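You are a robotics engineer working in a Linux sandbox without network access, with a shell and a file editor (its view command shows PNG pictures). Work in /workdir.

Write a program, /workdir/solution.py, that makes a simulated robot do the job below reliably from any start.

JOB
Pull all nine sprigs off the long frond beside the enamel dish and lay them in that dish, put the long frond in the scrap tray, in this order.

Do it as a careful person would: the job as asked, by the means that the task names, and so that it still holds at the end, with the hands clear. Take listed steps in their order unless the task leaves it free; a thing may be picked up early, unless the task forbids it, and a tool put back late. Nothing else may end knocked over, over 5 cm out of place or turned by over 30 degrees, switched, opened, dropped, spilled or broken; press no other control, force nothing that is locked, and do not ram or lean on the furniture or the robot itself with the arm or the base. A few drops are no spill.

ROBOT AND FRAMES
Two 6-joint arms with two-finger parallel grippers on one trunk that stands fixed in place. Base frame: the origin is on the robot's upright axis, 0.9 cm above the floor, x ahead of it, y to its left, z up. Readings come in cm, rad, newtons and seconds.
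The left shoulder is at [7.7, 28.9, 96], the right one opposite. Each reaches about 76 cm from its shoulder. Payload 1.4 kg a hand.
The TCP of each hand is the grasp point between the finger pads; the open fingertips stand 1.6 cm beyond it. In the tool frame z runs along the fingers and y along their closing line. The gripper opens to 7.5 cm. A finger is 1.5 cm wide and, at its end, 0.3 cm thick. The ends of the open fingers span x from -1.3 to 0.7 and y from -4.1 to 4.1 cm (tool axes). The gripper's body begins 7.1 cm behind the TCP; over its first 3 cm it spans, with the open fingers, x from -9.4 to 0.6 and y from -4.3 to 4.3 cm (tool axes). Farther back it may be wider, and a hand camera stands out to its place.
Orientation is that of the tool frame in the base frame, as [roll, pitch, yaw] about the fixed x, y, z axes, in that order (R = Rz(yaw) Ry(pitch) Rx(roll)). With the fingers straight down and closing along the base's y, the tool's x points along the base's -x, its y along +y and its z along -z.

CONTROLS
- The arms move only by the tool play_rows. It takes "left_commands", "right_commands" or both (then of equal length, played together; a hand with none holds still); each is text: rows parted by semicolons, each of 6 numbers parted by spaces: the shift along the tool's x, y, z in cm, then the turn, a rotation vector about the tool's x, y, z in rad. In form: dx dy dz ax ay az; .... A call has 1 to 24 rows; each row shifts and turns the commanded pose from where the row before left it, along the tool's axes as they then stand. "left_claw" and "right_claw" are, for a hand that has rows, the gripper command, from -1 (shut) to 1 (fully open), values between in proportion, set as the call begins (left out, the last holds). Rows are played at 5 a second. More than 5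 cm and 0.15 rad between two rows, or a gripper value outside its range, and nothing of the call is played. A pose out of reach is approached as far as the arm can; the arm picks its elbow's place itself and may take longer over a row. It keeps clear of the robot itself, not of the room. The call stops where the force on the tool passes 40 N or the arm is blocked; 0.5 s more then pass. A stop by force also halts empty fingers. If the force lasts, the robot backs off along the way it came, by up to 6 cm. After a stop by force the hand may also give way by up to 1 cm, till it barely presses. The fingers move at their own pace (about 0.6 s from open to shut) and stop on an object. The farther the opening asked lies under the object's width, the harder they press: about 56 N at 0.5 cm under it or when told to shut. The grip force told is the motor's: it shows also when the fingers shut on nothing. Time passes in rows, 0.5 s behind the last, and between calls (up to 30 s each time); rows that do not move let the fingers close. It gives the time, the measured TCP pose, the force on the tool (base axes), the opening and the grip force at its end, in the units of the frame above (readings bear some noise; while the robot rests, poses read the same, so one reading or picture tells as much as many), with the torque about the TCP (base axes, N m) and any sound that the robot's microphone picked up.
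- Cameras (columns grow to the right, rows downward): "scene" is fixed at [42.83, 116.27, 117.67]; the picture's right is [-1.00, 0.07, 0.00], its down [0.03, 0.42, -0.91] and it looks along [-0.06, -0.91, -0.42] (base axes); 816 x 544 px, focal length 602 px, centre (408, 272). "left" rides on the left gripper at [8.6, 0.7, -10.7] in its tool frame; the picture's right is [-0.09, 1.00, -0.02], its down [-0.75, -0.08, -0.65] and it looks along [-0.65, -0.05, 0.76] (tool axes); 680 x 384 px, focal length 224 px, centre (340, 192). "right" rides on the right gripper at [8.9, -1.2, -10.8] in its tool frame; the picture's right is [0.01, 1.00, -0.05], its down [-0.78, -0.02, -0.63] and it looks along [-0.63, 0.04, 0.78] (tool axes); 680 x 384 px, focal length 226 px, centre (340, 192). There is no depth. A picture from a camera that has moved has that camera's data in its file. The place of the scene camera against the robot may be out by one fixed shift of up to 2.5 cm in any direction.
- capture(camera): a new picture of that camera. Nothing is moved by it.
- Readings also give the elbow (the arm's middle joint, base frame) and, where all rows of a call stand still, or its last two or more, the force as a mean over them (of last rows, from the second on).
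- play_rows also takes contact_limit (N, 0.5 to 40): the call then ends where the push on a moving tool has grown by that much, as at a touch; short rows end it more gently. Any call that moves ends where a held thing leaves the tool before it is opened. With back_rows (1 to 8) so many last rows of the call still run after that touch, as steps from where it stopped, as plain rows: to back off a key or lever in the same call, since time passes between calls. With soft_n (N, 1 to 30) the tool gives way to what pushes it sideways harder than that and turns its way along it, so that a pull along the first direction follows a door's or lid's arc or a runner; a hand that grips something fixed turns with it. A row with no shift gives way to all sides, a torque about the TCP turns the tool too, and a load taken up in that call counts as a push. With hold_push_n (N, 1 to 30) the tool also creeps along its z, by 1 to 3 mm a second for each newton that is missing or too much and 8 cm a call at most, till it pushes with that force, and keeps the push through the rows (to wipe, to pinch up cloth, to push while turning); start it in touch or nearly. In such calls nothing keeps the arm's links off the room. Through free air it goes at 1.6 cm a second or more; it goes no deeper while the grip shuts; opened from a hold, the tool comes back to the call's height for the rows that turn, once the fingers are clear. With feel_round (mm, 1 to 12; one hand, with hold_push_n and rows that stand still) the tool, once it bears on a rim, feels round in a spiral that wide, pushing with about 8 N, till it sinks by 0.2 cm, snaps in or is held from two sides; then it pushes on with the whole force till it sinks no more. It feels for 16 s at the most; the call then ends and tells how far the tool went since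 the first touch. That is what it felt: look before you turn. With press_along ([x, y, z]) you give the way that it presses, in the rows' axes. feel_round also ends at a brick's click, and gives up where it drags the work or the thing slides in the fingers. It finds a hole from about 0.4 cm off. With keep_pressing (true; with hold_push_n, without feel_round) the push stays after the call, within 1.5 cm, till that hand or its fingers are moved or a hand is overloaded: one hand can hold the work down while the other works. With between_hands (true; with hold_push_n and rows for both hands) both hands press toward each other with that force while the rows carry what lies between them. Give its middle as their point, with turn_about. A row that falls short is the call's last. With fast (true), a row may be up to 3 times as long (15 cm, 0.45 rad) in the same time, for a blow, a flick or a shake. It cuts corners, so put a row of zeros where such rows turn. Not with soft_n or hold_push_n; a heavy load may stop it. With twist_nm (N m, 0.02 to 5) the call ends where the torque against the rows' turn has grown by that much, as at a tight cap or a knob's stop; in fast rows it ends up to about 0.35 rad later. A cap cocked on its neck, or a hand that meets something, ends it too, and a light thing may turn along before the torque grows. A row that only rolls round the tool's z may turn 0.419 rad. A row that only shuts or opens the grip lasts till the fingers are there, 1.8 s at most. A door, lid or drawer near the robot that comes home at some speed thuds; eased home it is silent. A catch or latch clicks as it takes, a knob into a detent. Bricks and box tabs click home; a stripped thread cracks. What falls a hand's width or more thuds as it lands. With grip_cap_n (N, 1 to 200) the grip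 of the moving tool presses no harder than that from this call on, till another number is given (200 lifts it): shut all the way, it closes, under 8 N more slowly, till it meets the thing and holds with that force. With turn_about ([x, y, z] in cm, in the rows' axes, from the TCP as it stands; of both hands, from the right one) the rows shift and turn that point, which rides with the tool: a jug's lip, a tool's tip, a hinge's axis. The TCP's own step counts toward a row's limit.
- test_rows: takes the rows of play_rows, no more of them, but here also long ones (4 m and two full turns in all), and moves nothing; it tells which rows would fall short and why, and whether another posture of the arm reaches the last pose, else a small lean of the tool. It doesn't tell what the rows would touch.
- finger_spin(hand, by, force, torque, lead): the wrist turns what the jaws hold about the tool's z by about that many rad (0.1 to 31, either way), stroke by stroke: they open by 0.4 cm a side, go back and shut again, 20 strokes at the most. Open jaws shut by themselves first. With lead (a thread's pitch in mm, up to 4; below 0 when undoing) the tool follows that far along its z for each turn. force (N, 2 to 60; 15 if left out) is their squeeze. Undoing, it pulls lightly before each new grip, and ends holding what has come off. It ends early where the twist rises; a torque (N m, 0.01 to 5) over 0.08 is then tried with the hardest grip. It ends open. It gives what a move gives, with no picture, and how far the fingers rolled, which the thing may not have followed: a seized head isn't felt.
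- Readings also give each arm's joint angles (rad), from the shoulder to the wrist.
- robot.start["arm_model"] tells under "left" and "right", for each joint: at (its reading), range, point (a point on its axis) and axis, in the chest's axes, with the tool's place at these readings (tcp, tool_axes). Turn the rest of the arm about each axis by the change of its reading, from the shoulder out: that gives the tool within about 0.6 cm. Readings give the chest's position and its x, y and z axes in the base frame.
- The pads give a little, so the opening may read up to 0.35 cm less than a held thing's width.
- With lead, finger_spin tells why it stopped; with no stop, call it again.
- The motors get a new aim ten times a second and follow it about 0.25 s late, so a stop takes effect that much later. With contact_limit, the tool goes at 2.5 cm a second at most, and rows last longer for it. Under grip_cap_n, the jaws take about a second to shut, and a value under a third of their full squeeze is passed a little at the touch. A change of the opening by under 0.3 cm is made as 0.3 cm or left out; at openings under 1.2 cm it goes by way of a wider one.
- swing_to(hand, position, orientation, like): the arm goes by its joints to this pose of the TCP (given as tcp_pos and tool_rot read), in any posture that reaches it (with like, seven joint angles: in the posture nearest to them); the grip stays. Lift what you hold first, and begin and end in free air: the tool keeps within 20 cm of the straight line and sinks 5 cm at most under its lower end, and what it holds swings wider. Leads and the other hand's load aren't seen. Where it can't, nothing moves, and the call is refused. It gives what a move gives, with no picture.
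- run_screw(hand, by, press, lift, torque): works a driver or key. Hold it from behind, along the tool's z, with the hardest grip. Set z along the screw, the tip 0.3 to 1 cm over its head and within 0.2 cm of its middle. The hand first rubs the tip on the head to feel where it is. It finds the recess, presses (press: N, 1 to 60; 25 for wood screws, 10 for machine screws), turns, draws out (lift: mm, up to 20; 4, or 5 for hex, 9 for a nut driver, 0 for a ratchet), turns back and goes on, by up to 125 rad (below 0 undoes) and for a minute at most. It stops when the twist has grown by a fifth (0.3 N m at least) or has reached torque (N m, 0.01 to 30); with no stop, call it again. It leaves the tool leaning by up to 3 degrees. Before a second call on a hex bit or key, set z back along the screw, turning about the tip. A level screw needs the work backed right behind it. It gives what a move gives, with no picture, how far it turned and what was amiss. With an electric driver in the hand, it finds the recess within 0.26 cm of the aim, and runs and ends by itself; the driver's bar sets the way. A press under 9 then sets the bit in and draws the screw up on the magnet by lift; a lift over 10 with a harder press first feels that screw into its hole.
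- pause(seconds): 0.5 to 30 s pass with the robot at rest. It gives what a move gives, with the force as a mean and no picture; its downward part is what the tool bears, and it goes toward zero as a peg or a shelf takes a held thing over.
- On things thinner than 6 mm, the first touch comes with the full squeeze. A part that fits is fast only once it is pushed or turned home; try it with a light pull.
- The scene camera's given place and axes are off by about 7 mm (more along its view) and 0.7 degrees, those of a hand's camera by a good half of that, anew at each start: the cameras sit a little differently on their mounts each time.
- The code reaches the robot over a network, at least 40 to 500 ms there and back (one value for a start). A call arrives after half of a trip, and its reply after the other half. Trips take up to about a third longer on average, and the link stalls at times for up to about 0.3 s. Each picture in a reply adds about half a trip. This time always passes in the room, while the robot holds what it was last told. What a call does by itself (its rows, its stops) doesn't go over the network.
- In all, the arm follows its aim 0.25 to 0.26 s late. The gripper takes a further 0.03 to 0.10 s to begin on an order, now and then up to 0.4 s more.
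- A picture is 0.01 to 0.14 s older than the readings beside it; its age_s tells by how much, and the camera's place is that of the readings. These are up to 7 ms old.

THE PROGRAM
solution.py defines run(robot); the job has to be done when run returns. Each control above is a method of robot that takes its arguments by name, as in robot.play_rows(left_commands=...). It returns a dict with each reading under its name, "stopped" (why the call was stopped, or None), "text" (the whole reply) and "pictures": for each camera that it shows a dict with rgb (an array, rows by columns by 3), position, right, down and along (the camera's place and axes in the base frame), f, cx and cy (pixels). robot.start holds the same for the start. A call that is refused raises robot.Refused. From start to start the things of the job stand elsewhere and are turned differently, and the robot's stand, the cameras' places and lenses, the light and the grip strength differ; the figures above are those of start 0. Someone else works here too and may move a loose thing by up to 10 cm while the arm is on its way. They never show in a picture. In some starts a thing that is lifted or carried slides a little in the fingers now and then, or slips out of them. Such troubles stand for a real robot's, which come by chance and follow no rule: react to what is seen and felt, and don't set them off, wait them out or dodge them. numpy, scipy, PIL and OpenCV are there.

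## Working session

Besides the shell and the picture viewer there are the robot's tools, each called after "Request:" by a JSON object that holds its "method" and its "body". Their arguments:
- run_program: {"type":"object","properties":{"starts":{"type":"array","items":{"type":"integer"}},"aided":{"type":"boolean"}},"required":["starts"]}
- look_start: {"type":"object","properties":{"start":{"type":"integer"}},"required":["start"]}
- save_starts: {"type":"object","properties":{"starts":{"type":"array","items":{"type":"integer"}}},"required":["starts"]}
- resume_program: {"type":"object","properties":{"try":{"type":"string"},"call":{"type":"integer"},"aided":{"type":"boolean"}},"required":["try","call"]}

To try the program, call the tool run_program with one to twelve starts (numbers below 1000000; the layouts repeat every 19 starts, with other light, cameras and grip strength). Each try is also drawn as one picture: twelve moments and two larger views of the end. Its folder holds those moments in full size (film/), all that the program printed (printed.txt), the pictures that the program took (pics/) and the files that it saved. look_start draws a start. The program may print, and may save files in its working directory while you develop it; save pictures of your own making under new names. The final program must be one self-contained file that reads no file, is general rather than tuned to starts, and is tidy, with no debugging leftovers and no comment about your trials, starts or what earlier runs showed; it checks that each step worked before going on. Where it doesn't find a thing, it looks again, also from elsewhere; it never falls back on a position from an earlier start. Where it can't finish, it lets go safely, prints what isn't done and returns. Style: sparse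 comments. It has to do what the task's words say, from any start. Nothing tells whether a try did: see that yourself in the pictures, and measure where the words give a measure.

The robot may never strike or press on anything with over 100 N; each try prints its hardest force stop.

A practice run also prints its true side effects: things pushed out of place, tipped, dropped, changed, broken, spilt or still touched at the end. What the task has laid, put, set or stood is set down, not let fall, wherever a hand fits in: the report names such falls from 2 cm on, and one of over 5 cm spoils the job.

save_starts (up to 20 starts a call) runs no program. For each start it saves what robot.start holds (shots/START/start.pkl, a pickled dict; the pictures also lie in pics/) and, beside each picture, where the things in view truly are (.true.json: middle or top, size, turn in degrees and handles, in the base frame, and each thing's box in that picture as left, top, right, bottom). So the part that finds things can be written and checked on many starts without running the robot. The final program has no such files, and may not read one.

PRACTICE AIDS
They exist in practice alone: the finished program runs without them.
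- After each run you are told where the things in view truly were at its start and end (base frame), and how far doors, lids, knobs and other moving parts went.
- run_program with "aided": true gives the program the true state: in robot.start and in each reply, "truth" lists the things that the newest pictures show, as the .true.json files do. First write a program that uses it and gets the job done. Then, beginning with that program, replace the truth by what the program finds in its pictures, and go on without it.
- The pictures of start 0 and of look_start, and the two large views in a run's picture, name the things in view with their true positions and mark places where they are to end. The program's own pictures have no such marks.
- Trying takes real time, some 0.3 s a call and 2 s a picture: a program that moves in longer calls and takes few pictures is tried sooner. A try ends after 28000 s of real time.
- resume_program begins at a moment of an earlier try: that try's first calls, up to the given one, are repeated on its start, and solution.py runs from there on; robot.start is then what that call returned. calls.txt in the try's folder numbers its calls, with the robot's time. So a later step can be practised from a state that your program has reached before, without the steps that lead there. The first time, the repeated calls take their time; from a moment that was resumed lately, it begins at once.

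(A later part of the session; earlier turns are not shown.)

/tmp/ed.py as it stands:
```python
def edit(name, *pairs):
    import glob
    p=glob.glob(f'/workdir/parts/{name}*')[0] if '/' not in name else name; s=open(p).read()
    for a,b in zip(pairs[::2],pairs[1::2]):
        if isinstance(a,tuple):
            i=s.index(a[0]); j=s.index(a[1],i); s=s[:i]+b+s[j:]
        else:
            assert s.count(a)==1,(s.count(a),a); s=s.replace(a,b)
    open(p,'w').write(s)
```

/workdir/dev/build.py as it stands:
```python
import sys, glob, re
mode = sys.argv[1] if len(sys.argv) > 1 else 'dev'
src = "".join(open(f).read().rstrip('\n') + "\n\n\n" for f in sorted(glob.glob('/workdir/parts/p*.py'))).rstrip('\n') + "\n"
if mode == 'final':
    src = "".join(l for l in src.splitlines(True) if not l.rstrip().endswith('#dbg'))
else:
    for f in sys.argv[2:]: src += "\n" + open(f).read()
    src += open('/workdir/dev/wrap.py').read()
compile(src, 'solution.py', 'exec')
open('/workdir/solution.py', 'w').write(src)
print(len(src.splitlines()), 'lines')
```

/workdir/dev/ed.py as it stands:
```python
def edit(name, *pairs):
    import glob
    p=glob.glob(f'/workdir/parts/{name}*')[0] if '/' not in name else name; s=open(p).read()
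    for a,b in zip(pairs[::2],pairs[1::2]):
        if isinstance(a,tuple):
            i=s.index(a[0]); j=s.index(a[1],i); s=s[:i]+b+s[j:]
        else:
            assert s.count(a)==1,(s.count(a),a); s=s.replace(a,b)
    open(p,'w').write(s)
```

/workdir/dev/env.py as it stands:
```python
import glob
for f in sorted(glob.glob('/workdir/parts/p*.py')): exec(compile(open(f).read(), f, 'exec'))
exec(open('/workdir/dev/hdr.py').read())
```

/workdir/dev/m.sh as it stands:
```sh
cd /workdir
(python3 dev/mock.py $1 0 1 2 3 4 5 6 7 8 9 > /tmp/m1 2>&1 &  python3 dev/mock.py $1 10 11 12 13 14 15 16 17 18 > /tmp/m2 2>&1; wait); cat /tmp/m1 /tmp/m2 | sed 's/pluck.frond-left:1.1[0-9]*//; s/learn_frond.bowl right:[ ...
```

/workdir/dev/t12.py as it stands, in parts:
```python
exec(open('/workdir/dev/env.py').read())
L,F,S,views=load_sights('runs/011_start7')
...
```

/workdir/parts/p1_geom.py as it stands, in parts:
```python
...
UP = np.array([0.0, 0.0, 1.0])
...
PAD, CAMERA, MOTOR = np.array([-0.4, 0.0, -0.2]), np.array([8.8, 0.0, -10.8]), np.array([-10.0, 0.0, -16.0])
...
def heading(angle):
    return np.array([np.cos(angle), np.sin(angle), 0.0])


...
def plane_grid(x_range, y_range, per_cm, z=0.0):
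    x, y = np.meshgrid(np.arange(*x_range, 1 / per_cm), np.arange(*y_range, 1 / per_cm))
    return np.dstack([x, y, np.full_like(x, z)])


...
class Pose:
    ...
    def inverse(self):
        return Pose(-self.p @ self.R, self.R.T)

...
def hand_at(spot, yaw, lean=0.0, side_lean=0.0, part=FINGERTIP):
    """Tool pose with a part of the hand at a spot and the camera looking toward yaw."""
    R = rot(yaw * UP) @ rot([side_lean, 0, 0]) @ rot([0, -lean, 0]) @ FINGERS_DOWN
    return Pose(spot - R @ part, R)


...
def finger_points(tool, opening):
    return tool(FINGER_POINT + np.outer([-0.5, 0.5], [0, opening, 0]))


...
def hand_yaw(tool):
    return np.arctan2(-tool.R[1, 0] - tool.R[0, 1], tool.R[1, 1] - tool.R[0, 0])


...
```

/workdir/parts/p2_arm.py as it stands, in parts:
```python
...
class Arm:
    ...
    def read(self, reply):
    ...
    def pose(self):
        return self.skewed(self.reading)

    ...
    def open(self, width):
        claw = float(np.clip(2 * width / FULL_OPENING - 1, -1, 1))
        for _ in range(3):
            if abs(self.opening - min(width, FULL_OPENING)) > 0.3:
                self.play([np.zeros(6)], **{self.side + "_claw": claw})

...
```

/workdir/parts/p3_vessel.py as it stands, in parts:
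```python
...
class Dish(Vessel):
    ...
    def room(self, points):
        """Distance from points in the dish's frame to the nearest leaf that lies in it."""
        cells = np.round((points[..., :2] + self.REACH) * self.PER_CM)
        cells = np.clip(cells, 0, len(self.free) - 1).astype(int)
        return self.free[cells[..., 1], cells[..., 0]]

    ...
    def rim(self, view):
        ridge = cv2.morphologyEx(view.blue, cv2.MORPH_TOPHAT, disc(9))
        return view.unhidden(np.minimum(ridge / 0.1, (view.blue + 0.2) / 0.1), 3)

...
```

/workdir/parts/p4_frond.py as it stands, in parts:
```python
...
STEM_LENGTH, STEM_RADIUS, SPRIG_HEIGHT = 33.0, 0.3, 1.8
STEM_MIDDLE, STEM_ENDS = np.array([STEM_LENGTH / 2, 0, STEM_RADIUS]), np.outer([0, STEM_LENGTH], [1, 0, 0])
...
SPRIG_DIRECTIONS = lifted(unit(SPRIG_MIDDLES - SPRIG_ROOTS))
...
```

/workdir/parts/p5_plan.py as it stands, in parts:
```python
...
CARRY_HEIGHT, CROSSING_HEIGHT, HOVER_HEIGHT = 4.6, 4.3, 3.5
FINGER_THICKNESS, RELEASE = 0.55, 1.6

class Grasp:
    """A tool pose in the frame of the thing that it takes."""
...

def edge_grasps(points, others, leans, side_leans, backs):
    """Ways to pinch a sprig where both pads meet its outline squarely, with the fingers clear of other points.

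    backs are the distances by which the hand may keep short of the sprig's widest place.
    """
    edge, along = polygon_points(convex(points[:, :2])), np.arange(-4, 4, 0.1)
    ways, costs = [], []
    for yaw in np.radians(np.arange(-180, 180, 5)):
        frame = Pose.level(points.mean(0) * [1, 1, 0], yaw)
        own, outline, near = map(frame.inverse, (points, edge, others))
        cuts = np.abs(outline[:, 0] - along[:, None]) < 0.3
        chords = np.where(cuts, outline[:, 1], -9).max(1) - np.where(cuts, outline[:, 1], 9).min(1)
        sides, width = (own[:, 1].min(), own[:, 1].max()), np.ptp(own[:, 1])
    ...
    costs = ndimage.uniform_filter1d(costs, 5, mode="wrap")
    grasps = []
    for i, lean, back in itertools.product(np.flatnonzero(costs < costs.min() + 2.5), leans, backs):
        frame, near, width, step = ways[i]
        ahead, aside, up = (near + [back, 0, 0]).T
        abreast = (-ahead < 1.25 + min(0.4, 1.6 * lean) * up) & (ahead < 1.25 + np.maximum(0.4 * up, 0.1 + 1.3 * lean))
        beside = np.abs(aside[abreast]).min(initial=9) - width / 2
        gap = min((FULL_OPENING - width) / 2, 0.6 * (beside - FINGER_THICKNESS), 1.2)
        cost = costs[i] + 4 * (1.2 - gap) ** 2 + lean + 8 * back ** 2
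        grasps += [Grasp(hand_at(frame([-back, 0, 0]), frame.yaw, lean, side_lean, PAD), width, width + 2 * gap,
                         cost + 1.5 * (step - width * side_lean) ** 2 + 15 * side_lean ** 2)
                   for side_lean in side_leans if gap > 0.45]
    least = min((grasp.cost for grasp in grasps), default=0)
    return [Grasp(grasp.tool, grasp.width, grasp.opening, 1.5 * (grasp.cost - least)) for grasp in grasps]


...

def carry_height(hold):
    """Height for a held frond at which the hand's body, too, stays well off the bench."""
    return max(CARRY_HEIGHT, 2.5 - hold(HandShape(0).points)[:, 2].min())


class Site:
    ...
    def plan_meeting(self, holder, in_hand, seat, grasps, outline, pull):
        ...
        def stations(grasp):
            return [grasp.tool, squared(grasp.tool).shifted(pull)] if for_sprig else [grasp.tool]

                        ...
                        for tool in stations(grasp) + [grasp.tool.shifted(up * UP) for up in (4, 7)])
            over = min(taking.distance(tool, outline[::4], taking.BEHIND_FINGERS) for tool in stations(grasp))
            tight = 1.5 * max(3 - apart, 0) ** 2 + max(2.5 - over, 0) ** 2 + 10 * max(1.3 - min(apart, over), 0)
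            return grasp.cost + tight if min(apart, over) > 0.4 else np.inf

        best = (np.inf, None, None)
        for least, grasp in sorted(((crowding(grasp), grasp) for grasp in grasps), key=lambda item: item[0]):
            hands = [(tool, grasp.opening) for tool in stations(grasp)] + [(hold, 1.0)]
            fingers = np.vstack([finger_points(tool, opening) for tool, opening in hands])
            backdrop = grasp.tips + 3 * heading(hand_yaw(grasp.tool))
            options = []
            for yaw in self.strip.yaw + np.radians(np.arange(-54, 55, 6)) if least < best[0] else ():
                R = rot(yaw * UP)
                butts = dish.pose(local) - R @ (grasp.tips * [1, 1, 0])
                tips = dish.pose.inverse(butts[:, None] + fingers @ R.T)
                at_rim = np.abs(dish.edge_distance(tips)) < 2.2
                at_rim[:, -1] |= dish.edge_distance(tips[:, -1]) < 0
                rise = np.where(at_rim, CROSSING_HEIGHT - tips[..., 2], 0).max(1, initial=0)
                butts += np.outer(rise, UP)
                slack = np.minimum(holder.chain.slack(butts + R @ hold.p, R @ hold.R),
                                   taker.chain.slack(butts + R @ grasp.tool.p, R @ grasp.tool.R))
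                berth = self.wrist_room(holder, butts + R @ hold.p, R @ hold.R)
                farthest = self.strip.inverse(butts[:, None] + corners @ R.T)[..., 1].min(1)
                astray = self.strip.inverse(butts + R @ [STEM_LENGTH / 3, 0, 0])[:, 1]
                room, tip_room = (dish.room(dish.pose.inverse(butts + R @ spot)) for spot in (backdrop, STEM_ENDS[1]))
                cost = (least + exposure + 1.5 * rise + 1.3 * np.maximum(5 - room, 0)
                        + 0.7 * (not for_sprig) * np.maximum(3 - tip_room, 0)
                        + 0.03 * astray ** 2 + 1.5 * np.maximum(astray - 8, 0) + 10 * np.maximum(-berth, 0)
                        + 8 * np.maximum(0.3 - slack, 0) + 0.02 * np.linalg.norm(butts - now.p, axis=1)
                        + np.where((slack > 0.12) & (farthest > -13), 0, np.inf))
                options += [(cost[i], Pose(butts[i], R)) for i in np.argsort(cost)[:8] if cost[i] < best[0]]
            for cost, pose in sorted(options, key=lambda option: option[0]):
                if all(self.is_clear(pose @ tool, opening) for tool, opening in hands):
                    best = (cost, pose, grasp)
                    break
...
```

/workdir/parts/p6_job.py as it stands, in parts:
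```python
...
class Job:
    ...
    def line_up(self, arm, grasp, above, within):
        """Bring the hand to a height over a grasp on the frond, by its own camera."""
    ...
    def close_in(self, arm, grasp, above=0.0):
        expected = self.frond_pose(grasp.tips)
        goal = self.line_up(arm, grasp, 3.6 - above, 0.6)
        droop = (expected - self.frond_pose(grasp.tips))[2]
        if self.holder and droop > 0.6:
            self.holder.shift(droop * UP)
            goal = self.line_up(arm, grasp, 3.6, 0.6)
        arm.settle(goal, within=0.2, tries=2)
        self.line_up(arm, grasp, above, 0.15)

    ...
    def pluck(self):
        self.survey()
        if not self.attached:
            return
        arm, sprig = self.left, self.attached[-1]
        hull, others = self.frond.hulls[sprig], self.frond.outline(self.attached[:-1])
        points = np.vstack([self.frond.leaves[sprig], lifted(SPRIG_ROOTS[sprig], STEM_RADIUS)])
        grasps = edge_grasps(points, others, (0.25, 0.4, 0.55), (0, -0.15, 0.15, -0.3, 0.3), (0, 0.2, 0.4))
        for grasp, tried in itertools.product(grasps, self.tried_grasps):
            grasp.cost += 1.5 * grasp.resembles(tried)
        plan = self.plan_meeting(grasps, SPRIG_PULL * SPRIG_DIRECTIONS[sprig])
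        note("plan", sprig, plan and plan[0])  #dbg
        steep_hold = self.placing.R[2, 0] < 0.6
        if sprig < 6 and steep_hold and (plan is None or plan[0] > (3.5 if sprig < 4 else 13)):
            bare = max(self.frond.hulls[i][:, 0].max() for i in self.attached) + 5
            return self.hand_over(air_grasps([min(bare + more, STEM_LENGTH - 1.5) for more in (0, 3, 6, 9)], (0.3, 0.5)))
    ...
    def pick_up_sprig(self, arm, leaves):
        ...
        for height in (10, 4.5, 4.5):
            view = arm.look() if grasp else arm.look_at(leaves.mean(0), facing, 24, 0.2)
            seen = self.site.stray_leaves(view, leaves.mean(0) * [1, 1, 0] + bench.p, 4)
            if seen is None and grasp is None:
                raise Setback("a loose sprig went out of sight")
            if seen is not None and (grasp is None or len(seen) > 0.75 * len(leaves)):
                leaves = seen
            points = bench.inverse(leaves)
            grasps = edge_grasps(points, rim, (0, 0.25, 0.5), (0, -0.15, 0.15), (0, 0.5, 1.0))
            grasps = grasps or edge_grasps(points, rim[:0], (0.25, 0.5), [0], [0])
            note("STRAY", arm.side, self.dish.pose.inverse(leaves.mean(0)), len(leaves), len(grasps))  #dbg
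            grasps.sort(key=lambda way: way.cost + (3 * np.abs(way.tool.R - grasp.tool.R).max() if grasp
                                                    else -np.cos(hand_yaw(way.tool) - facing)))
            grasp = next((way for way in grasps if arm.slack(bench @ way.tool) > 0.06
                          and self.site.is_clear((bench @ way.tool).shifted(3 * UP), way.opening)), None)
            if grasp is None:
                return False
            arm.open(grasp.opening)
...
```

```bash
cd /workdir && mkdir -p old/v7 && cp parts/* old/v7/ && grep -h "SHORT left\|SHORT right" runs/03[0138]*/notes.txt | cut -c1-90 | head -30; sed -n 1,200p dev/mock.py | cut -c1-220
```

```text
[304 523s]      SHORT left [ 0.1  -0.04  1.61] 0.27
[306 525s]      SHORT left [ 0.31 -0.06  1.94] 0.28
[307 526s]      SHORT left [ 0.51 -0.1   1.99] 0.29
[308 528s]      SHORT left [ 0.68 -0.14  2.03] 0.29
[310 530s]      SHORT left [ 0.94 -0.04  2.06] 0.3
[311 531s]      SHORT left [1.16 0.01 2.07] 0.31
[312 532s]      SHORT left [1.3  0.02 2.11] 0.32
[322 545s]      SHORT left [-1.26  0.34 -3.3 ] 0.29
[325 556s]      SHORT left [-0.64 -0.01 -3.08] 0.14
[327 560s]      SHORT left [-0.97 -0.53 -3.33] 0.51
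[329 566s]      SHORT right [ 4.11 -6.24 -1.41] 0.23
[330 567s]      SHORT right [ 5.11 -6.45 -2.21] 0.17
[331 568s]      SHORT right [ 5.15 -6.46 -2.26] 0.17
[332 570s]      SHORT left [-0.95  0.32 -2.23] 0.75
[333 572s]      SHORT left [-1.76  0.65 -3.23] 0.81
[334 573s]      SHORT left [-1.86  0.74 -3.28] 0.83
[335 574s]      SHORT left [-1.85  0.83 -3.26] 0.83
[337 578s]      SHORT left [-0.66 -0.26 -3.92] 0.98
[339 585s]      SHORT left [-0.59  0.24 -2.87] 0.15
[341 590s]      SHORT left [-1.18 -0.6  -3.78] 0.51
[345 598s]      SHORT left [-1.28 -0.5  -3.48] 0.5
[346 600s]      SHORT left [-1.78 -0.45 -3.95] 0.61
[347 601s]      SHORT left [-1.77 -0.42 -3.91] 0.61
[348 602s]      SHORT left [-1.77 -0.39 -3.92] 0.61
[350 605s]      SHORT left [-0.93 -0.28 -3.92] 0.71
[352 611s]      SHORT left [-0.73  0.11 -3.  ] 0.09
[354 616s]      SHORT left [-1.15 -0.58 -3.67] 0.49
[355 620s]      SHORT right [ 7.62 -7.86 -3.22] 0.18
[356 621s]      SHORT right [ 8.44 -7.95 -4.06] 0.13
[357 622s]      SHORT right [ 8.4  -7.99 -4.1 ] 0.13
# logic-level mock: true perception, kinematic grasping, clearance checks
exec(open('/workdir/dev/t12.py').read())
import traceback,functools,os
STATE={};VERB=[False]
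def truth_error(*a,**k): return ''
def note(*a):
    if VERB[0] or str(a[0]).split()[0] in('SETBACK','FAILED','ATTACHED','STRAY'): print('   ',W.step,*[round(float(x),2) if isinstance(x,float) else x for x in a])
    if a[0]=='==': W.step=a[1];W.steps.append(a[1])
class World:
    class Refused(Exception): pass
    def __init__(s,n,faults):
        s.start=pickle.load(open(f'shots/{n}/start.pkl','rb'));s.start.setdefault('text','')
        l,r,s.site,fr=layout(n);s.arm={'left':l,'right':r};s.pose={k:a.reading for k,a in s.arm.items()};s.w={'left':7.5,'right':7.5}
        s.bowls={'bowl':(np.array([4,-27.5,6.5]),[31.6,31,11.1],0),**pickle.load(open('/workdir/dev/bowls.pkl','rb'))[n%19]};s.frond=fr;s.z=fr.p[2];s.holds={};s.loose={};s.carry={};s.t=0;s.calls=0;s.pics=0;s.step='';s.st
    att=property(lambda s:[i for i in range(9) if i not in s.loose])
    def flag(s,what,v,lim):
        k=(s.step,what)
        if v<lim-float(os.environ.get('D',.9)) and '-f' in sys.argv: print('FLAG',k,len(s.att),round(v,1),*[(n,s.site.strip.inverse(P.p).round(1),round(np.degrees(hand_yaw(P))),P.R[:,2].round(2)) for n,P in s.pose.items(
        if v<lim: s.seen[k]=min(s.seen.get(k,9),round(float(v),2))
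    def drop(s):
        p=s.site.resting_pose(s.frond);s.frond=p
    def check(s,side):
        P=s.pose[side];H=HandShape(s.w[side]);o='left' if side=='right' else 'right';HO=HandShape(s.w[o])
        s.flag('reach '+side,s.arm[side].chain.slack(P.p,P.R),-.02)
        s.flag('hands',min(H.distance(P,s.pose[o](HO.points)),HO.distance(s.pose[o],P(H.points))),2)
        s.flag('bench '+side,P(H.points)[:,2].min()-s.z,-.5)
        rims=np.vstack([v.pose(v.edge) for v in(s.site.dish,s.site.tray)]);s.flag('rim '+side,min(H.distance(P,rims),np.linalg.norm(rims-P(FINGERTIP),axis=1).min()),.3)
        pts=s.frond(F.outline(s.att)[::8]+.5*UP)
        m=s.site.strip.inverse(s.arm[side].chain.wrist_motor(P.p,P.R))
        for c,size,_ in s.bowls.values(): s.flag('motor '+side,max(np.linalg.norm((m-c)[:2])-size[0]/2,m[2]-3.5-c[2]-size[2]/2),1)
        for name,q in (('bowl '+side,P(H.points)),('bowl frond',pts)):
            a,b,c=s.site.strip.inverse(q).T;s.flag(name,np.where((a>-25)&(c<14),b+np.interp(c,(4,9),(14,11)),9).min(),-.5)
        for k in s.pose:
            if k not in s.holds: 
                h=HandShape(s.w[k]);h.low,h.high=h.low[2:],h.high[2:];s.flag('frond-'+k,h.distance(s.pose[k],pts),1.2)
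        if s.holds and side=='right' and 'left' in s.carry and s.carry['left'][0] in s.loose:
            s.flag('frond-finger',min(np.linalg.norm((pts-s.pose['left']([0,y*2.2,0]))[:,:2],axis=1).min() for y in(-1,1)),2.0)
        for y in(-1,1):
            q=P([.7,y*s.w[side]/2,1.6]);d=s.site.dish.pose.inverse(q)
            if abs(s.site.dish.edge_distance(d)+.3)<.9: s.flag('tip-rim '+side,d[2]-2.9,1.2)
        if s.holds: s.flag('front',-s.site.strip.inverse(s.frond([[15,0,0]]+[F.leaves[i].mean(0) for i in s.att]))[:,1].max(),-11)
        if s.holds: s.flag('frond-rim',np.linalg.norm(pts[:,None]-rims,axis=2).min(),1.2)
    def play_rows(s,grip_cap_n=None,**kw):
        side='left' if 'left_commands' in kw else 'right';text='';stop=None;s.calls+=1;s.t+=.7
        for f in list(s.faults):
            if f(s,side): s.faults.remove(f)
        for row in np.array([r.split() for r in kw[side+'_commands'].split(';')],float):
            assert np.linalg.norm(row[:3])<=5 and np.linalg.norm(row[3:])<=.15,row
            s.cmd=getattr(s,'cmd',dict(s.pose));P=s.cmd[side]=s.cmd[side]@Pose(row[:3],rot(row[3:]));s.t+=.2
            low=P([[-1.3,0,1.6],[.7,0,1.6]])[:,2].min();floor=s.z+.4*any(v.edge_distance(v.pose.inverse(P.p))<0 for v in(s.site.dish,s.site.tray))
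            P=s.pose[side]=P.shifted(max(floor-low,0)*UP)
            if side in s.holds:
                if len(s.holds)>1: s.flag('tug',-np.abs(row).max(),-.01)
                s.frond=P@s.holds[side]
            if side in s.carry:
                i,h=s.carry[side]
                if i not in s.loose and row.any(): text='heard: pop'
                if row.any(): s.loose[i]=P@h
            s.check(side)
        if side+'_claw' in kw:
            w=(kw[side+'_claw']+1)*3.75;P=s.pose[side];tip=s.frond.inverse(P(FINGERTIP))
            s.jaw=getattr(s,'jaw',{});s.jaw[side]=w
            if w>s.w[side]:
                s.w[side]=w
                if s.holds.pop(side,None) and not s.holds: s.flag('fall',s.z-s.frond(STEM_MIDDLE)[2],-2.4);s.drop()
                if side in s.carry: s.let(side)
            elif side not in s.holds and side not in s.carry:
                s.w[side]=w
                d=[np.linalg.norm(s.loose.get(i,s.frond)(F.leaves[i].mean(0))-P(FINGERTIP)) for i in range(9)];i=int(np.argmin(d))
                if w==0 and abs(tip[1])<1 and -2.5<tip[2]<1 and 0<tip[0]<33: s.holds[side]=P.inverse@s.frond;s.w[side]=.45
                elif d[i]<2.8 and w<4.3: s.carry[side]=(i,P.inverse@s.loose.get(i,s.frond));s.w[side]=4.4
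        out={'stopped':stop,'text':text}
        for k,P in s.pose.items(): out.update({k+'_tcp_pos':P.p,k+'_tool_rot':Rotation.from_matrix(P.R).as_euler('xyz'),k+'_gripper_width':s.w[k],k+'_contact_force':[0,0,0],k+'_gripper_force':4*(k in s.holds or k in s.ca
        return out
    def let(s,side):
        i,_=s.carry.pop(side)
        if i in s.loose: s.loose[i]=Pose.level(lifted(s.loose[i].p[:2],s.z),s.loose[i].yaw)
    def capture(s,camera): s.pics+=1;return {'pictures':{camera:None}}
class MView:
    leaf=None
    def __init__(s,arm): s.tool=arm.pose;s.camera=arm.pose@arm.mount;s.wrist_axes=np.eye(3)
    def unhidden(s,x): return x
    def sample(s,image,grid):
        from scipy.spatial import cKDTree
        if not W.loose: return np.zeros(grid.shape[:2])
        P=np.vstack([p(F.leaves[i]) for i,p in W.loose.items()]);return np.float32(cKDTree(P[:,:2]).query(grid[...,:2],distance_upper_bound=.1)[0]<.1)
Arm.view=lambda s,p:MView(s);Arm.calibrate=lambda s,v:v
true_of=lambda v:(W.site.dish if isinstance(v,Dish) else W.site.tray).pose
Vessel.find=lambda s,*a:true_of(s);Vessel.fit=lambda s,*a:true_of(s);Dish.mark_clutter=lambda *a:None
def spot_frond(view,near,sprigs,yaw=None): note('spot',near,W.frond(STEM_MIDDLE));return W.frond if np.linalg.norm(W.frond(STEM_MIDDLE)-near)<20 else None
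def _init(s,v,r): s.leaves,s.hulls,s.skew,s.pose=F.leaves,F.hulls,np.zeros(3),W.frond
Frond.__init__=_init;Frond.last=[np.zeros(6)]
Frond.track=lambda s,v,pose,*a:(W.frond,1.) if np.linalg.norm(pose(STEM_MIDDLE)-W.frond(STEM_MIDDLE))<3 else (pose,.3)
Frond.leafiness=lambda s,v,p:np.array([.7*(i not in W.loose) for i in range(9)])
def when(step,count,calls,act):
    st={'n':0}
    def f(s,side):
        if s.step==step and s.steps.count(step)==count:
            st['n']+=1
            if st['n']>calls: act(s);return True
    return f
def slip(s):
    for k in s.holds: s.w[k]=0
    s.holds.clear();s.drop()
def slip_sprig(s):
    for k in list(s.carry): s.let(k);s.w[k]=s.jaw[k]
def nudge(what,d):
    def act(s):
        if what=='frond': s.frond=s.frond.shifted(lifted(d))
        else: getattr(s.site,what).pose=getattr(s.site,what).pose.shifted(lifted(d))
    return act
def shed(i):
    def act(s): s.loose[i]=Pose.level(lifted(s.frond.p[:2],s.z),s.frond.yaw)
    return act
FAULTS=dict(none=lambda:[],nudge=lambda:[when('pick_up_frond',1,1,nudge('frond',[-5,-4])),when('lay',1,3,nudge('dish',[-4,4])),when('scrap_stem',1,3,nudge('tray',[2,9]))],
  slip=lambda:[when('pluck',1,1,slip),when('pluck',9,7,slip),when('lay',3,1,slip_sprig),when('scrap_stem',1,3,slip)],
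  shed=lambda:[when('pluck',1,0,shed(1)),when('pluck',1,1,shed(8)),when('take_stem_over',1,0,slip)])
args=sys.argv[1:];VERB[0]='-v' in args
for n in [int(a) for a in args[1:] if a[0]!='-']:
    W=World(n,FAULTS[args[0]]());t0=time.time()
    try: run(W)
    except Exception: print(traceback.format_exc()[-450:]);break
    D=W.site.dish;T=W.site.tray
    print(n,'in dish',sum(D.edge_distance(D.pose.inverse(p(F.leaves[i]))).max()<0 for i,p in W.loose.items()),'stem',T.edge_distance(T.pose.inverse(W.frond([[0,0,0],[33,0,0]]))).max().round(1),'regrips',W.steps.count('ta
```

```bash
cd /workdir && grep -c "SHORT left\|SHORT right" runs/03[0138]*/notes.txt | grep -v ':0'; grep -h "SHORT left\|SHORT right" runs/03[138]*/notes.txt | cut -c1-90 | head -30
```

```text
runs/030_start101/notes.txt:65
runs/030_start110/notes.txt:1
runs/030_start112/notes.txt:4
runs/030_start99/notes.txt:7
runs/031_start101/notes.txt:1
runs/031_start110/notes.txt:6
runs/031_start112/notes.txt:1
runs/031_start99/notes.txt:2
runs/033_start116/notes.txt:2
runs/033_start118/notes.txt:29
runs/033_start125/notes.txt:5
runs/033_start128/notes.txt:80
runs/033_start129/notes.txt:38
runs/033_start132/notes.txt:8
runs/038_start136/notes.txt:3
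runs/038_start144/notes.txt:1
runs/038_start145/notes.txt:4
runs/038_start146/notes.txt:5
[386 656s]      SHORT left [ 1.26 -0.52  0.5 ] 0.06
[285 483s]      SHORT right [ 0.46 -1.7  -0.09] 0.47
[286 484s]      SHORT right [ 0.38 -1.93 -0.42] 0.5
[344 587s]      SHORT right [ 0.01 -1.8   0.78] 0.46
[345 588s]      SHORT right [ 0.28 -1.86  0.48] 0.52
[353 610s]      SHORT right [ 0.5  -1.84  1.08] 0.37
[354 612s]      SHORT right [ 0.72 -1.97  0.74] 0.44
[137 176s]      SHORT left [-0.82 -1.14 -0.2 ] 0.67
[411 551s]      SHORT left [ 0.31 -0.12  2.2 ] 0.37
[412 552s]      SHORT left [ 0.59 -0.41  3.98] 0.37
[248 377s]      SHORT right [-0.67 -1.25 -0.4 ] 0.38
[305 452s]      SHORT right [-0.64 -1.11 -0.65] 0.15
[271 396s]      SHORT right [-0.09 -0.64 -1.31] 0.22
[278 410s]      SHORT right [-0.11 -0.7  -1.59] 0.41
[279 411s]      SHORT right [-0.02 -0.68 -1.68] 0.38
[307 462s]      SHORT right [-0.26 -0.53 -1.35] 0.16
[308 463s]      SHORT right [-0.34 -0.73 -1.39] 0.17
[309 466s]      SHORT right [ 0.   -0.56 -1.43] 0.15
[310 467s]      SHORT right [ 0.04 -0.72 -1.61] 0.22
[327 483s]      SHORT left [1.49 0.58 0.46] 0.31
[328 484s]      SHORT left [1.7  0.72 0.6 ] 0.32
[330 486s]      SHORT left [2.03 0.89 0.82] 0.33
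[331 487s]      SHORT left [2.3  1.02 1.  ] 0.33
[332 488s]      SHORT left [2.31 1.12 1.15] 0.33
[340 510s]      SHORT right [-0.19 -0.64 -1.34] 0.26
[341 514s]      SHORT right [ 0.18 -0.76 -1.49] 0.11
[342 514s]      SHORT right [-0.01 -0.78 -1.79] 0.2
[343 515s]      SHORT right [-0.1  -0.81 -1.88] 0.19
[359 530s]      SHORT left [1.09 0.9  0.27] 0.33
[360 531s]      SHORT left [1.2  0.99 0.26] 0.33
```

```bash
cd /workdir && python3 - <<'E'
exec(open('/workdir/dev/ed.py').read())
edit('p5',
'''def edge_grasps(points, others, leans, side_leans, backs):
    """Ways to pinch a sprig where both pads meet its outline squarely, with the fingers clear of other points.

    backs are the distances by which the hand may keep short of the sprig's widest place.
    """''','''def edge_grasps(points, outward, others, leans, side_leans, backs):
    """Ways to pinch a sprig where both pads meet its outline squarely, with the fingers clear of other points.

    backs are the distances by which the hand may keep short of the sprig's widest place. A hand that
    faces outward reaches deeper, since the sprig would tip out under the fingers' sloping edges.
    """''',
'''        grasps += [Grasp(hand_at(frame([-back, 0, 0]), frame.yaw, lean, side_lean, PAD), width, width + 2 * gap,
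                         cost + 1.5 * (step - width * side_lean) ** 2 + 15 * side_lean ** 2)
                   for side_lean in side_leans if gap > 0.45]
''','''        for side_lean in side_leans if gap > 0.45 else ():
            uneven = abs(step - width * side_lean)
            deeper = np.array([0.35, 0, -0.45 - uneven / 3]) * (frame.R[:, 0] @ outward > 0)
            tool = hand_at(frame(deeper - [back, 0, 0]), frame.yaw, lean, side_lean, PAD)
            grasps.append(Grasp(tool, width, width + 2 * gap, cost + 1.5 * uneven ** 2 + 15 * side_lean ** 2))
''',
"+ lean + 8 * back ** 2","+ lean + 4 * lean ** 3 + 8 * back ** 2",
'''            backdrop = grasp.tips + 3 * heading(hand_yaw(grasp.tool))
''','''            behind = backdrop(grasp.tool, SPRIG_HEIGHT - CARRY_HEIGHT)
''',
'''                room, tip_room = (dish.room(dish.pose.inverse(butts + R @ spot)) for spot in (backdrop, STEM_ENDS[1]))
                cost = (least + exposure + 1.5 * rise + 1.3 * np.maximum(5 - room, 0)
''','''                room, tip_room = (dish.room(dish.pose.inverse(butts + R @ spot)) for spot in (grasp.tips, STEM_ENDS[1]))
                clutter = np.clip(1.5 - dish.room(dish.pose.inverse(butts[:, None] + behind @ R.T)) / 2, 0, 1).mean(1)
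                cost = (least + exposure + 1.5 * rise + np.maximum(4 - room, 0) + 12 * clutter
''',
'''def carry_height(hold):''','''def backdrop(tool, z):
    """Spots at a height that the camera sees behind what the hand comes down on."""
    spots = tool(PAD) + plane_grid((-2, 2.1), (-2, 2.1), 0.5).reshape(-1, 3)
    rays = spots - (tool(CAMERA) + np.outer([0, APPROACH_HEIGHT], UP))[:, None]
    return (spots + rays * (z - spots[:, 2:]) / np.minimum(rays[..., 2:], -1)).reshape(-1, 3)


def carry_height(hold):''',
"FINGER_THICKNESS, RELEASE = 0.55, 1.6","FINGER_THICKNESS, RELEASE, APPROACH_HEIGHT = 0.55, 1.6, 3.6")
edit('p6',"self.line_up(arm, grasp, 3.6 - above, 0.6)","self.line_up(arm, grasp, APPROACH_HEIGHT - above, 0.6)",
"self.line_up(arm, grasp, 3.6, 0.6)","self.line_up(arm, grasp, APPROACH_HEIGHT, 0.6)",
"grasps = edge_grasps(points, others, (0.25, 0.4, 0.55), (0, -0.15, 0.15, -0.3, 0.3), (0, 0.2, 0.4))",
"grasps = edge_grasps(points, SPRIG_DIRECTIONS[sprig], others,\n                             (0.25, 0.4, 0.55), (0, -0.15, 0.15, -0.3, 0.3), (0, 0.2, 0.4))",
"edge_grasps(points, rim, (0,","edge_grasps(points, UP, rim, (0,","edge_grasps(points, rim[:0]","edge_grasps(points, UP, rim[:0]")
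E
bash dev/m.sh none
```

```text
0 in dish 9 stem -2.4 regrips 1 424s 255 calls 72 pics cpu 22 pluck/hands:1.91 pluck/frond-left:1.01 pluck/tip-rim left:0.29 pluck/front:-15.17
1 in dish 9 stem -2.4 regrips 1 421s 252 calls 72 pics cpu 20  pluck/hands:1.91 pluck/frond-left:1.01
2 in dish 9 stem -2.4 regrips 1 418s 253 calls 72 pics cpu 20  pluck/hands:1.59 lay/rim left:0.24 pluck/frond-left:1.01 pluck/tip-rim left:-0.02
3 in dish 9 stem -2.4 regrips 1 420s 252 calls 72 pics cpu 19 pick_up_frond/frond-rim:1.19 pluck/hands:1.3
4 in dish 9 stem -2.4 regrips 1 435s 250 calls 72 pics cpu 27 pluck/hands:0.98 pluck/front:-14.24 pluck/frond-left:0.71
5 in dish 9 stem -2.4 regrips 1 422s 255 calls 72 pics cpu 20 pluck/bowl frond:-0.51 pluck/frond-left:1.01 pluck/hands:1.91
6 in dish 9 stem -2.4 regrips 1 420s 255 calls 72 pics cpu 20  pluck/hands:1.59 pluck/frond-left:1.01 pluck/tip-rim left:-0.02
7 in dish 9 stem -2.4 regrips 1 416s 251 calls 72 pics cpu 20 pluck/frond-left:1.01 pluck/hands:1.91
8 in dish 9 stem -2.4 regrips 1 418s 255 calls 72 pics cpu 20 pluck/frond-left:1.01 pluck/hands:1.91 pluck/tip-rim left:-0.02
9 in dish 9 stem -2.4 regrips 1 418s 253 calls 72 pics cpu 19  pick_up_frond/frond-rim:1.13 pluck/bowl frond:-0.59 pluck/hands:1.59 pluck/frond-left:1.01 pluck/tip-rim left:-0.02
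10 in dish 9 stem -2.4 regrips 1 421s 254 calls 72 pics cpu 20 pluck/hands:1.91 pluck/frond-left:1.0
11 in dish 9 stem -2.4 regrips 1 430s 265 calls 72 pics cpu 38 lay/rim left:0.14 pluck/hands:1.16 lay/frond-left:0.71 pluck/frond-left:1.01 pluck/tip-rim left:-0.02
12 in dish 9 stem -2.4 regrips 1 423s 254 calls 72 pics cpu 21 pluck/hands:1.62 pluck/frond-left:1.01 pluck/tip-rim left:0.29
13 in dish 9 stem -2.4 regrips 1 427s 252 calls 72 pics cpu 20  pick_up_frond/bowl frond:-0.66 pluck/hands:1.87
14 in dish 9 stem -2.4 regrips 1 420s 251 calls 72 pics cpu 23 pick_up_frond/bowl frond:-0.74 pluck/bowl frond:-1.4 pluck/hands:1.47
15 in dish 9 stem -2.4 regrips 1 430s 250 calls 72 pics cpu 20 pluck/bowl frond:-0.86 pluck/hands:1.87
16 in dish 9 stem -2.4 regrips 1 426s 249 calls 72 pics cpu 21 pluck/hands:1.49
17 in dish 9 stem -2.4 regrips 1 436s 255 calls 72 pics cpu 20 pluck/hands:1.62
18 in dish 9 stem -2.4 regrips 1 425s 255 calls 72 pics cpu 22 pick_up_frond/front:-13.02 pluck/front:-13.56 pluck/hands:1.91 pluck/frond-left:1.01 pluck/tip-rim left:0.28
```

```bash
cd /workdir && python3 - <<'E'
exec(open('/workdir/dev/ed.py').read())
edit('p5','''            fingers = np.vstack([finger_points(tool, opening) for tool, opening in hands])
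''','''            shut = [(tool, grasp.width - 0.5) for tool in stations(grasp)]
            fingers = np.vstack([finger_points(tool, opening) for tool, opening in shut + hands])
''')
E
cat dev/t12.py | head -5 | cut -c1-200; (python3 dev/mock.py none -v 0 4 2 | grep -e MEET -e 'in dish' | cut -c1-170 > /tmp/n1 &) ; mkdir -p /tmp/o && sed 's#/workdir/parts/#/workdir/old/v7/#' dev/env.py > /tmp/o/env.py && sed 's#/workdir/dev/env.py#/tmp/o/env.py#' dev/t12.py > /tmp/o/t12.py && sed 's#/workdir/dev/t12.py#/tmp/o/t12.py#' dev/mock.py > /tmp/o/mock.py && python3 /tmp/o/mock.py none -v 0 4 2 | grep -e MEET -e 'in dish' | cut -c1-170; sleep 15; echo; cat /tmp/n1
```

```text
exec(open('/workdir/dev/env.py').read())
L,F,S,views=load_sights('runs/011_start7')
def layout(s,rng=None):
    start=pickle.load(open(f'shots/{s}/start.pkl','rb'));start.setdefault('text','')
    T={}
mkdir: cannot create directory ‘/tmp/o’: File exists
```

```bash
cd /workdir && mkdir -p /tmp/od && sed 's#/workdir/parts/#/workdir/old/v7/#' dev/env.py > /tmp/od/env.py && sed 's#/workdir/dev/env.py#/tmp/od/env.py#' dev/t12.py > /tmp/od/t12.py && sed 's#/workdir/dev/t12.py#/tmp/od/t12.py#' dev/mock.py > /tmp/od/mock.py && python3 /tmp/od/mock.py none -v 0 4 | grep -e MEET -e 'in dish' | cut -c1-170; echo; head -26 /tmp/n1
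```

```text
    pluck MEET left [8] cost 0.0 at [-7.5   3.    4.41] 101.15 tips [36.78  0.11 -0.19] 175.0 [-0.25  0.  ] w 4.64 7.04
    pluck MEET left [7] cost 0.0 at [-9.    3.    3.83] 95.15 tips [31.72  3.04 -0.77] -115.0 [-0.25  0.  ] w 4.95 6.46
    pluck MEET left [6] cost 0.0 at [-7.5   4.5   4.32] 113.15 tips [31.21 -2.73 -0.28] -70.0 [-0.25  0.  ] w 4.61 6.0
    pluck MEET left [5] cost 0.57 at [-9.    3.    3.88] 95.15 tips [24.29  3.05 -0.72] -108.92 [-0.24 -0.15] w 4.61 6.29
    pluck MEET left [4] cost 0.15 at [-7.5  4.5  3.9] 125.15 tips [24.45 -3.4  -0.7 ] -75.0 [-0.25  0.  ] w 5.3 7.29
    pluck MEET left [3] cost 0.3 at [-18.    12.     4.01] 131.15 tips [28.14  0.   -0.59] -180.0 [-0.3  0. ] w 0.6 2.4
    take_butt_back MEET right [3] cost 0.0 at [-33.     3.     5.28] 95.15 tips [2.1  0.   0.18] -180.0 [0.75 0.  ] w 0.6 2.4
    pluck MEET left [3] cost 0.0 at [-9.    3.    4.39] 89.15 tips [16.67  3.48 -0.63] -110.0 [-0.25  0.  ] w 4.84 7.24
    pluck MEET left [2] cost 0.0 at [-9.    0.    4.37] 101.15 tips [16.32 -3.34 -0.65] -63.92 [-0.24 -0.15] w 4.94 6.69
    pluck MEET left [1] cost 3.02 at [-10.5    3.     4.46] 89.15 tips [ 8.27  3.11 -0.56] -108.25 [-0.39 -0.15] w 5.03 6.96
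    pluck MEET left [0] cost 4.43 at [-12.     1.5    4.49] 89.15 tips [ 8.82 -4.07 -0.87] -73.92 [-0.24 -0.15] w 5.13 7.5
    take_stem_over MEET left [] cost 0.8 at [-18.   -1.5   4.4] 71.15 tips [16.5  -0.38 -0.61] 176.49 [-0.27  0.39] w 0.6 2.4
0 in dish 9 stem -2.4 regrips 1 419s 251 calls 72 pics cpu 18 pluck/hands:1.91
    pluck MEET left [8] cost 0.0 at [-0.    4.5   4.47] 102.81 tips [36.78  0.11 -0.19] 175.0 [-0.25  0.  ] w 4.64 7.04
    pluck MEET left [7] cost 0.23 at [-7.5   3.    3.86] 96.81 tips [31.61  2.79 -0.74] -115.0 [-0.39  0.  ] w 4.95 6.46
    pluck MEET left [6] cost 0.0 at [0.   4.5  4.32] 108.81 tips [31.21 -2.73 -0.28] -70.0 [-0.25  0.  ] w 4.61 6.0
    pluck MEET left [5] cost 5.49 at [-9.    1.5   3.97] 90.81 tips [24.02  3.07 -0.63] -106.49 [-0.37 -0.3 ] w 4.61 6.29
    pluck MEET left [4] cost 2.72 at [-4.5   4.5   3.79] 126.81 tips [24.2  -3.17 -0.81] 98.25 [-0.39  0.15] w 5.49 7.27
    pluck MEET left [3] cost 0.3 at [-15.    12.     4.01] 144.81 tips [28.14  0.   -0.59] -180.0 [-0.3  0. ] w 0.6 2.4
    take_butt_back MEET right [3] cost 0.4 at [-21.    -1.5    5.26] 102.81 tips [ 2.1  -0.03  0.16] -174.8 [0.74 0.2 ] w 0.6 2.4
    pluck MEET left [3] cost 0.23 at [-6.    3.    4.98] 90.81 tips [16.58  3.23 -0.6 ] -110.0 [-0.39  0.  ] w 4.84 7.24
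    pluck MEET left [2] cost 0.48 at [-4.5   4.5   4.93] 108.81 tips [16.35 -3.42 -0.65] 113.92 [-0.24  0.15] w 4.94 6.69
    pluck MEET left [1] cost 1.8 at [-7.5  -1.5   5.09] 84.81 tips [ 8.44  2.68 -0.49] -105.0 [-0.52  0.  ] w 5.1 7.27
    pluck MEET left [0] cost 4.43 at [1.5 0.  4.7] 102.81 tips [ 8.82 -4.07 -0.87] -73.92 [-0.24 -0.15] w 5.13 7.5
    take_stem_over MEET left [] cost 0.8 at [-15.     4.5    4.97] 102.81 tips [16.5  -0.38 -0.61] 176.49 [-0.27  0.39] w 0.6 2.4
4 in dish 9 stem -2.4 regrips 1 437s 250 calls 72 pics cpu 21 pluck/hands:0.95 pluck/bowl frond:-1.01 pluck/rim right:0.1
```

```bash
cd /workdir && head -39 /tmp/n1 | cut -c1-150
```

```text
    pluck MEET left [8] cost 0.0 at [-7.5   3.    4.41] 101.15 tips [36.78  0.11 -0.19] 175.0 [-0.25  0.  ] w 4.64 7.04
    pluck MEET left [7] cost 0.0 at [-9.    3.    3.83] 95.15 tips [31.72  3.04 -0.77] -115.0 [-0.25  0.  ] w 4.95 6.46
    pluck MEET left [6] cost 0.0 at [-7.5   4.5   3.77] 113.15 tips [31.33 -3.06 -0.83] -70.0 [-0.25  0.  ] w 4.61 6.0
    pluck MEET left [5] cost 0.57 at [-9.    3.    3.88] 95.15 tips [24.29  3.05 -0.72] -108.92 [-0.24 -0.15] w 4.61 6.29
    pluck MEET left [4] cost 0.15 at [-7.5  4.5  3.4] 125.15 tips [24.54 -3.74 -1.2 ] -75.0 [-0.25  0.  ] w 5.3 7.29
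    pluck MEET left [3] cost 0.3 at [-18.    12.     4.01] 131.15 tips [28.14  0.   -0.59] -180.0 [-0.3  0. ] w 0.6 2.4
    take_butt_back MEET right [3] cost 0.0 at [-34.5    4.5    5.28] 95.15 tips [2.1  0.   0.18] -180.0 [0.75 0.  ] w 0.6 2.4
    pluck MEET left [3] cost 0.0 at [-9.    3.    4.39] 89.15 tips [16.67  3.48 -0.63] -110.0 [-0.25  0.  ] w 4.84 7.24
    pluck MEET left [2] cost 0.0 at [-9.    0.    3.97] 83.15 tips [16.46 -3.66 -1.18] -63.92 [-0.24 -0.15] w 4.94 6.69
    pluck MEET left [1] cost 3.31 at [-10.5    6.     4.59] 89.15 tips [ 8.27  3.11 -0.56] -108.25 [-0.39 -0.15] w 5.03 6.96
    pluck MEET left [0] cost 3.96 at [-13.5    3.     4.49] 113.15 tips [ 8.63 -3.75 -0.72] 113.92 [-0.24  0.15] w 4.97 7.37
    take_stem_over MEET left [] cost 0.8 at [-19.5   0.    4.4] 65.15 tips [16.5  -0.38 -0.61] 176.49 [-0.27  0.39] w 0.6 2.4
0 in dish 9 stem -2.4 regrips 1 427s 252 calls 72 pics cpu 22 pluck/hands:1.91 pluck/front:-13.26
    pluck MEET left [8] cost 0.0 at [-0.    4.5   4.47] 102.81 tips [36.78  0.11 -0.19] 175.0 [-0.25  0.  ] w 4.64 7.04
    pluck MEET left [7] cost 0.0 at [0.   3.   3.83] 90.81 tips [31.72  3.04 -0.77] -115.0 [-0.25  0.  ] w 4.95 6.46
    pluck MEET left [6] cost 0.64 at [-6.    4.5   3.76] 114.81 tips [31.07 -3.15 -0.84] -68.92 [-0.24 -0.15] w 4.61 6.0
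    pluck MEET left [5] cost 5.78 at [-9.    1.5   3.97] 90.81 tips [24.02  3.07 -0.63] -106.49 [-0.37 -0.3 ] w 4.61 6.29
    pluck MEET left [4] cost 3.01 at [-4.5   4.5   3.79] 126.81 tips [24.2  -3.17 -0.81] 98.25 [-0.39  0.15] w 5.49 7.27
    pluck MEET left [3] cost 0.3 at [-15.    12.     4.01] 144.81 tips [28.14  0.   -0.59] -180.0 [-0.3  0. ] w 0.6 2.4
    take_butt_back MEET right [3] cost 0.4 at [-21.    -1.5    5.26] 102.81 tips [ 2.1  -0.03  0.16] -174.8 [0.74 0.2 ] w 0.6 2.4
    pluck MEET left [3] cost 0.52 at [-6.    3.    4.98] 90.81 tips [16.58  3.23 -0.6 ] -110.0 [-0.39  0.  ] w 4.84 7.24
    pluck MEET left [2] cost 0.15 at [-7.5   4.5   4.87] 108.81 tips [16.35 -3.36 -0.71] 108.92 [-0.24  0.15] w 5.12 7.26
    pluck MEET left [1] cost 3.31 at [-9.    3.    5.02] 84.81 tips [ 8.27  3.11 -0.56] -108.25 [-0.39 -0.15] w 5.03 6.96
    pluck MEET left [0] cost 4.95 at [-7.5   0.    3.97] 84.81 tips [ 8.99 -4.68 -1.61] -73.25 [-0.39 -0.15] w 5.13 7.5
    take_stem_over MEET left [] cost 1.8 at [-18.     4.5    5.06] 96.81 tips [16.5  -0.35 -0.52] 174.69 [-0.4   0.39] w 0.6 2.4
4 in dish 9 stem -2.4 regrips 1 435s 250 calls 72 pics cpu 27 pluck/hands:0.98 pluck/front:-14.24 pluck/frond-left:0.71
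    pluck MEET left [8] cost 0.0 at [-9.   -3.    4.41] 87.59 tips [36.78  0.11 -0.19] 175.0 [-0.25  0.  ] w 4.64 7.04
    pluck MEET left [7] cost 0.0 at [-9.   -1.5   3.83] 81.59 tips [31.72  3.04 -0.77] -115.0 [-0.25  0.  ] w 4.95 6.46
    pluck MEET left [6] cost 0.0 at [-9.   -0.    3.77] 99.59 tips [31.33 -3.06 -0.83] -70.0 [-0.25  0.  ] w 4.61 6.0
    pluck MEET left [5] cost 0.48 at [-9.    1.5   3.86] 87.59 tips [24.55  2.95 -0.74] -110.0 [-0.25  0.  ] w 4.61 6.29
    pluck MEET left [4] cost 0.15 at [-3.  -0.   3.4] 105.59 tips [24.54 -3.74 -1.2 ] -75.0 [-0.25  0.  ] w 5.3 7.29
    pluck MEET left [3] cost 0.0 at [-7.5   3.    3.97] 99.59 tips [16.67  3.48 -0.63] -110.0 [-0.25  0.  ] w 4.84 7.24
    pluck MEET left [2] cost 0.0 at [-9.   -0.    3.42] 105.59 tips [16.46 -3.66 -1.18] -63.92 [-0.24 -0.15] w 4.94 6.69
    pluck MEET left [1] cost 0.0 at [-24.     1.5    4.01] 99.59 tips [17.64  0.   -0.59] -180.0 [-0.3  0. ] w 0.6 2.4
    take_butt_back MEET right [1] cost 0.0 at [-39.    -1.5    4.78] 99.59 tips [2.1  0.   0.18] -180.0 [0.75 0.  ] w 0.6 2.4
    pluck MEET left [1] cost 2.46 at [-10.5    4.5    4.49] 99.59 tips [ 8.36  3.37 -0.59] -108.92 [-0.24 -0.15] w 5.03 7.43
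    pluck MEET left [0] cost 1.99 at [-16.5    3.     4.47] 111.59 tips [ 9.06 -3.89 -0.89] 105.0 [-0.25  0.  ] w 5.13 7.5
    take_stem_over MEET left [] cost 0.4 at [-22.5   -3.     4.42] 69.59 tips [16.5  -0.18 -0.6 ] 178.26 [-0.29  0.2 ] w 0.6 2.4
2 in dish 9 stem -2.4 regrips 1 422s 252 calls 72 pics cpu 20 learn_frond/bowl right:-2.86 pluck/hands:1.59 lay/rim left:0.24
```

```bash
cd /workdir && python3 dev/build.py dev
```

```text
1906 lines
```

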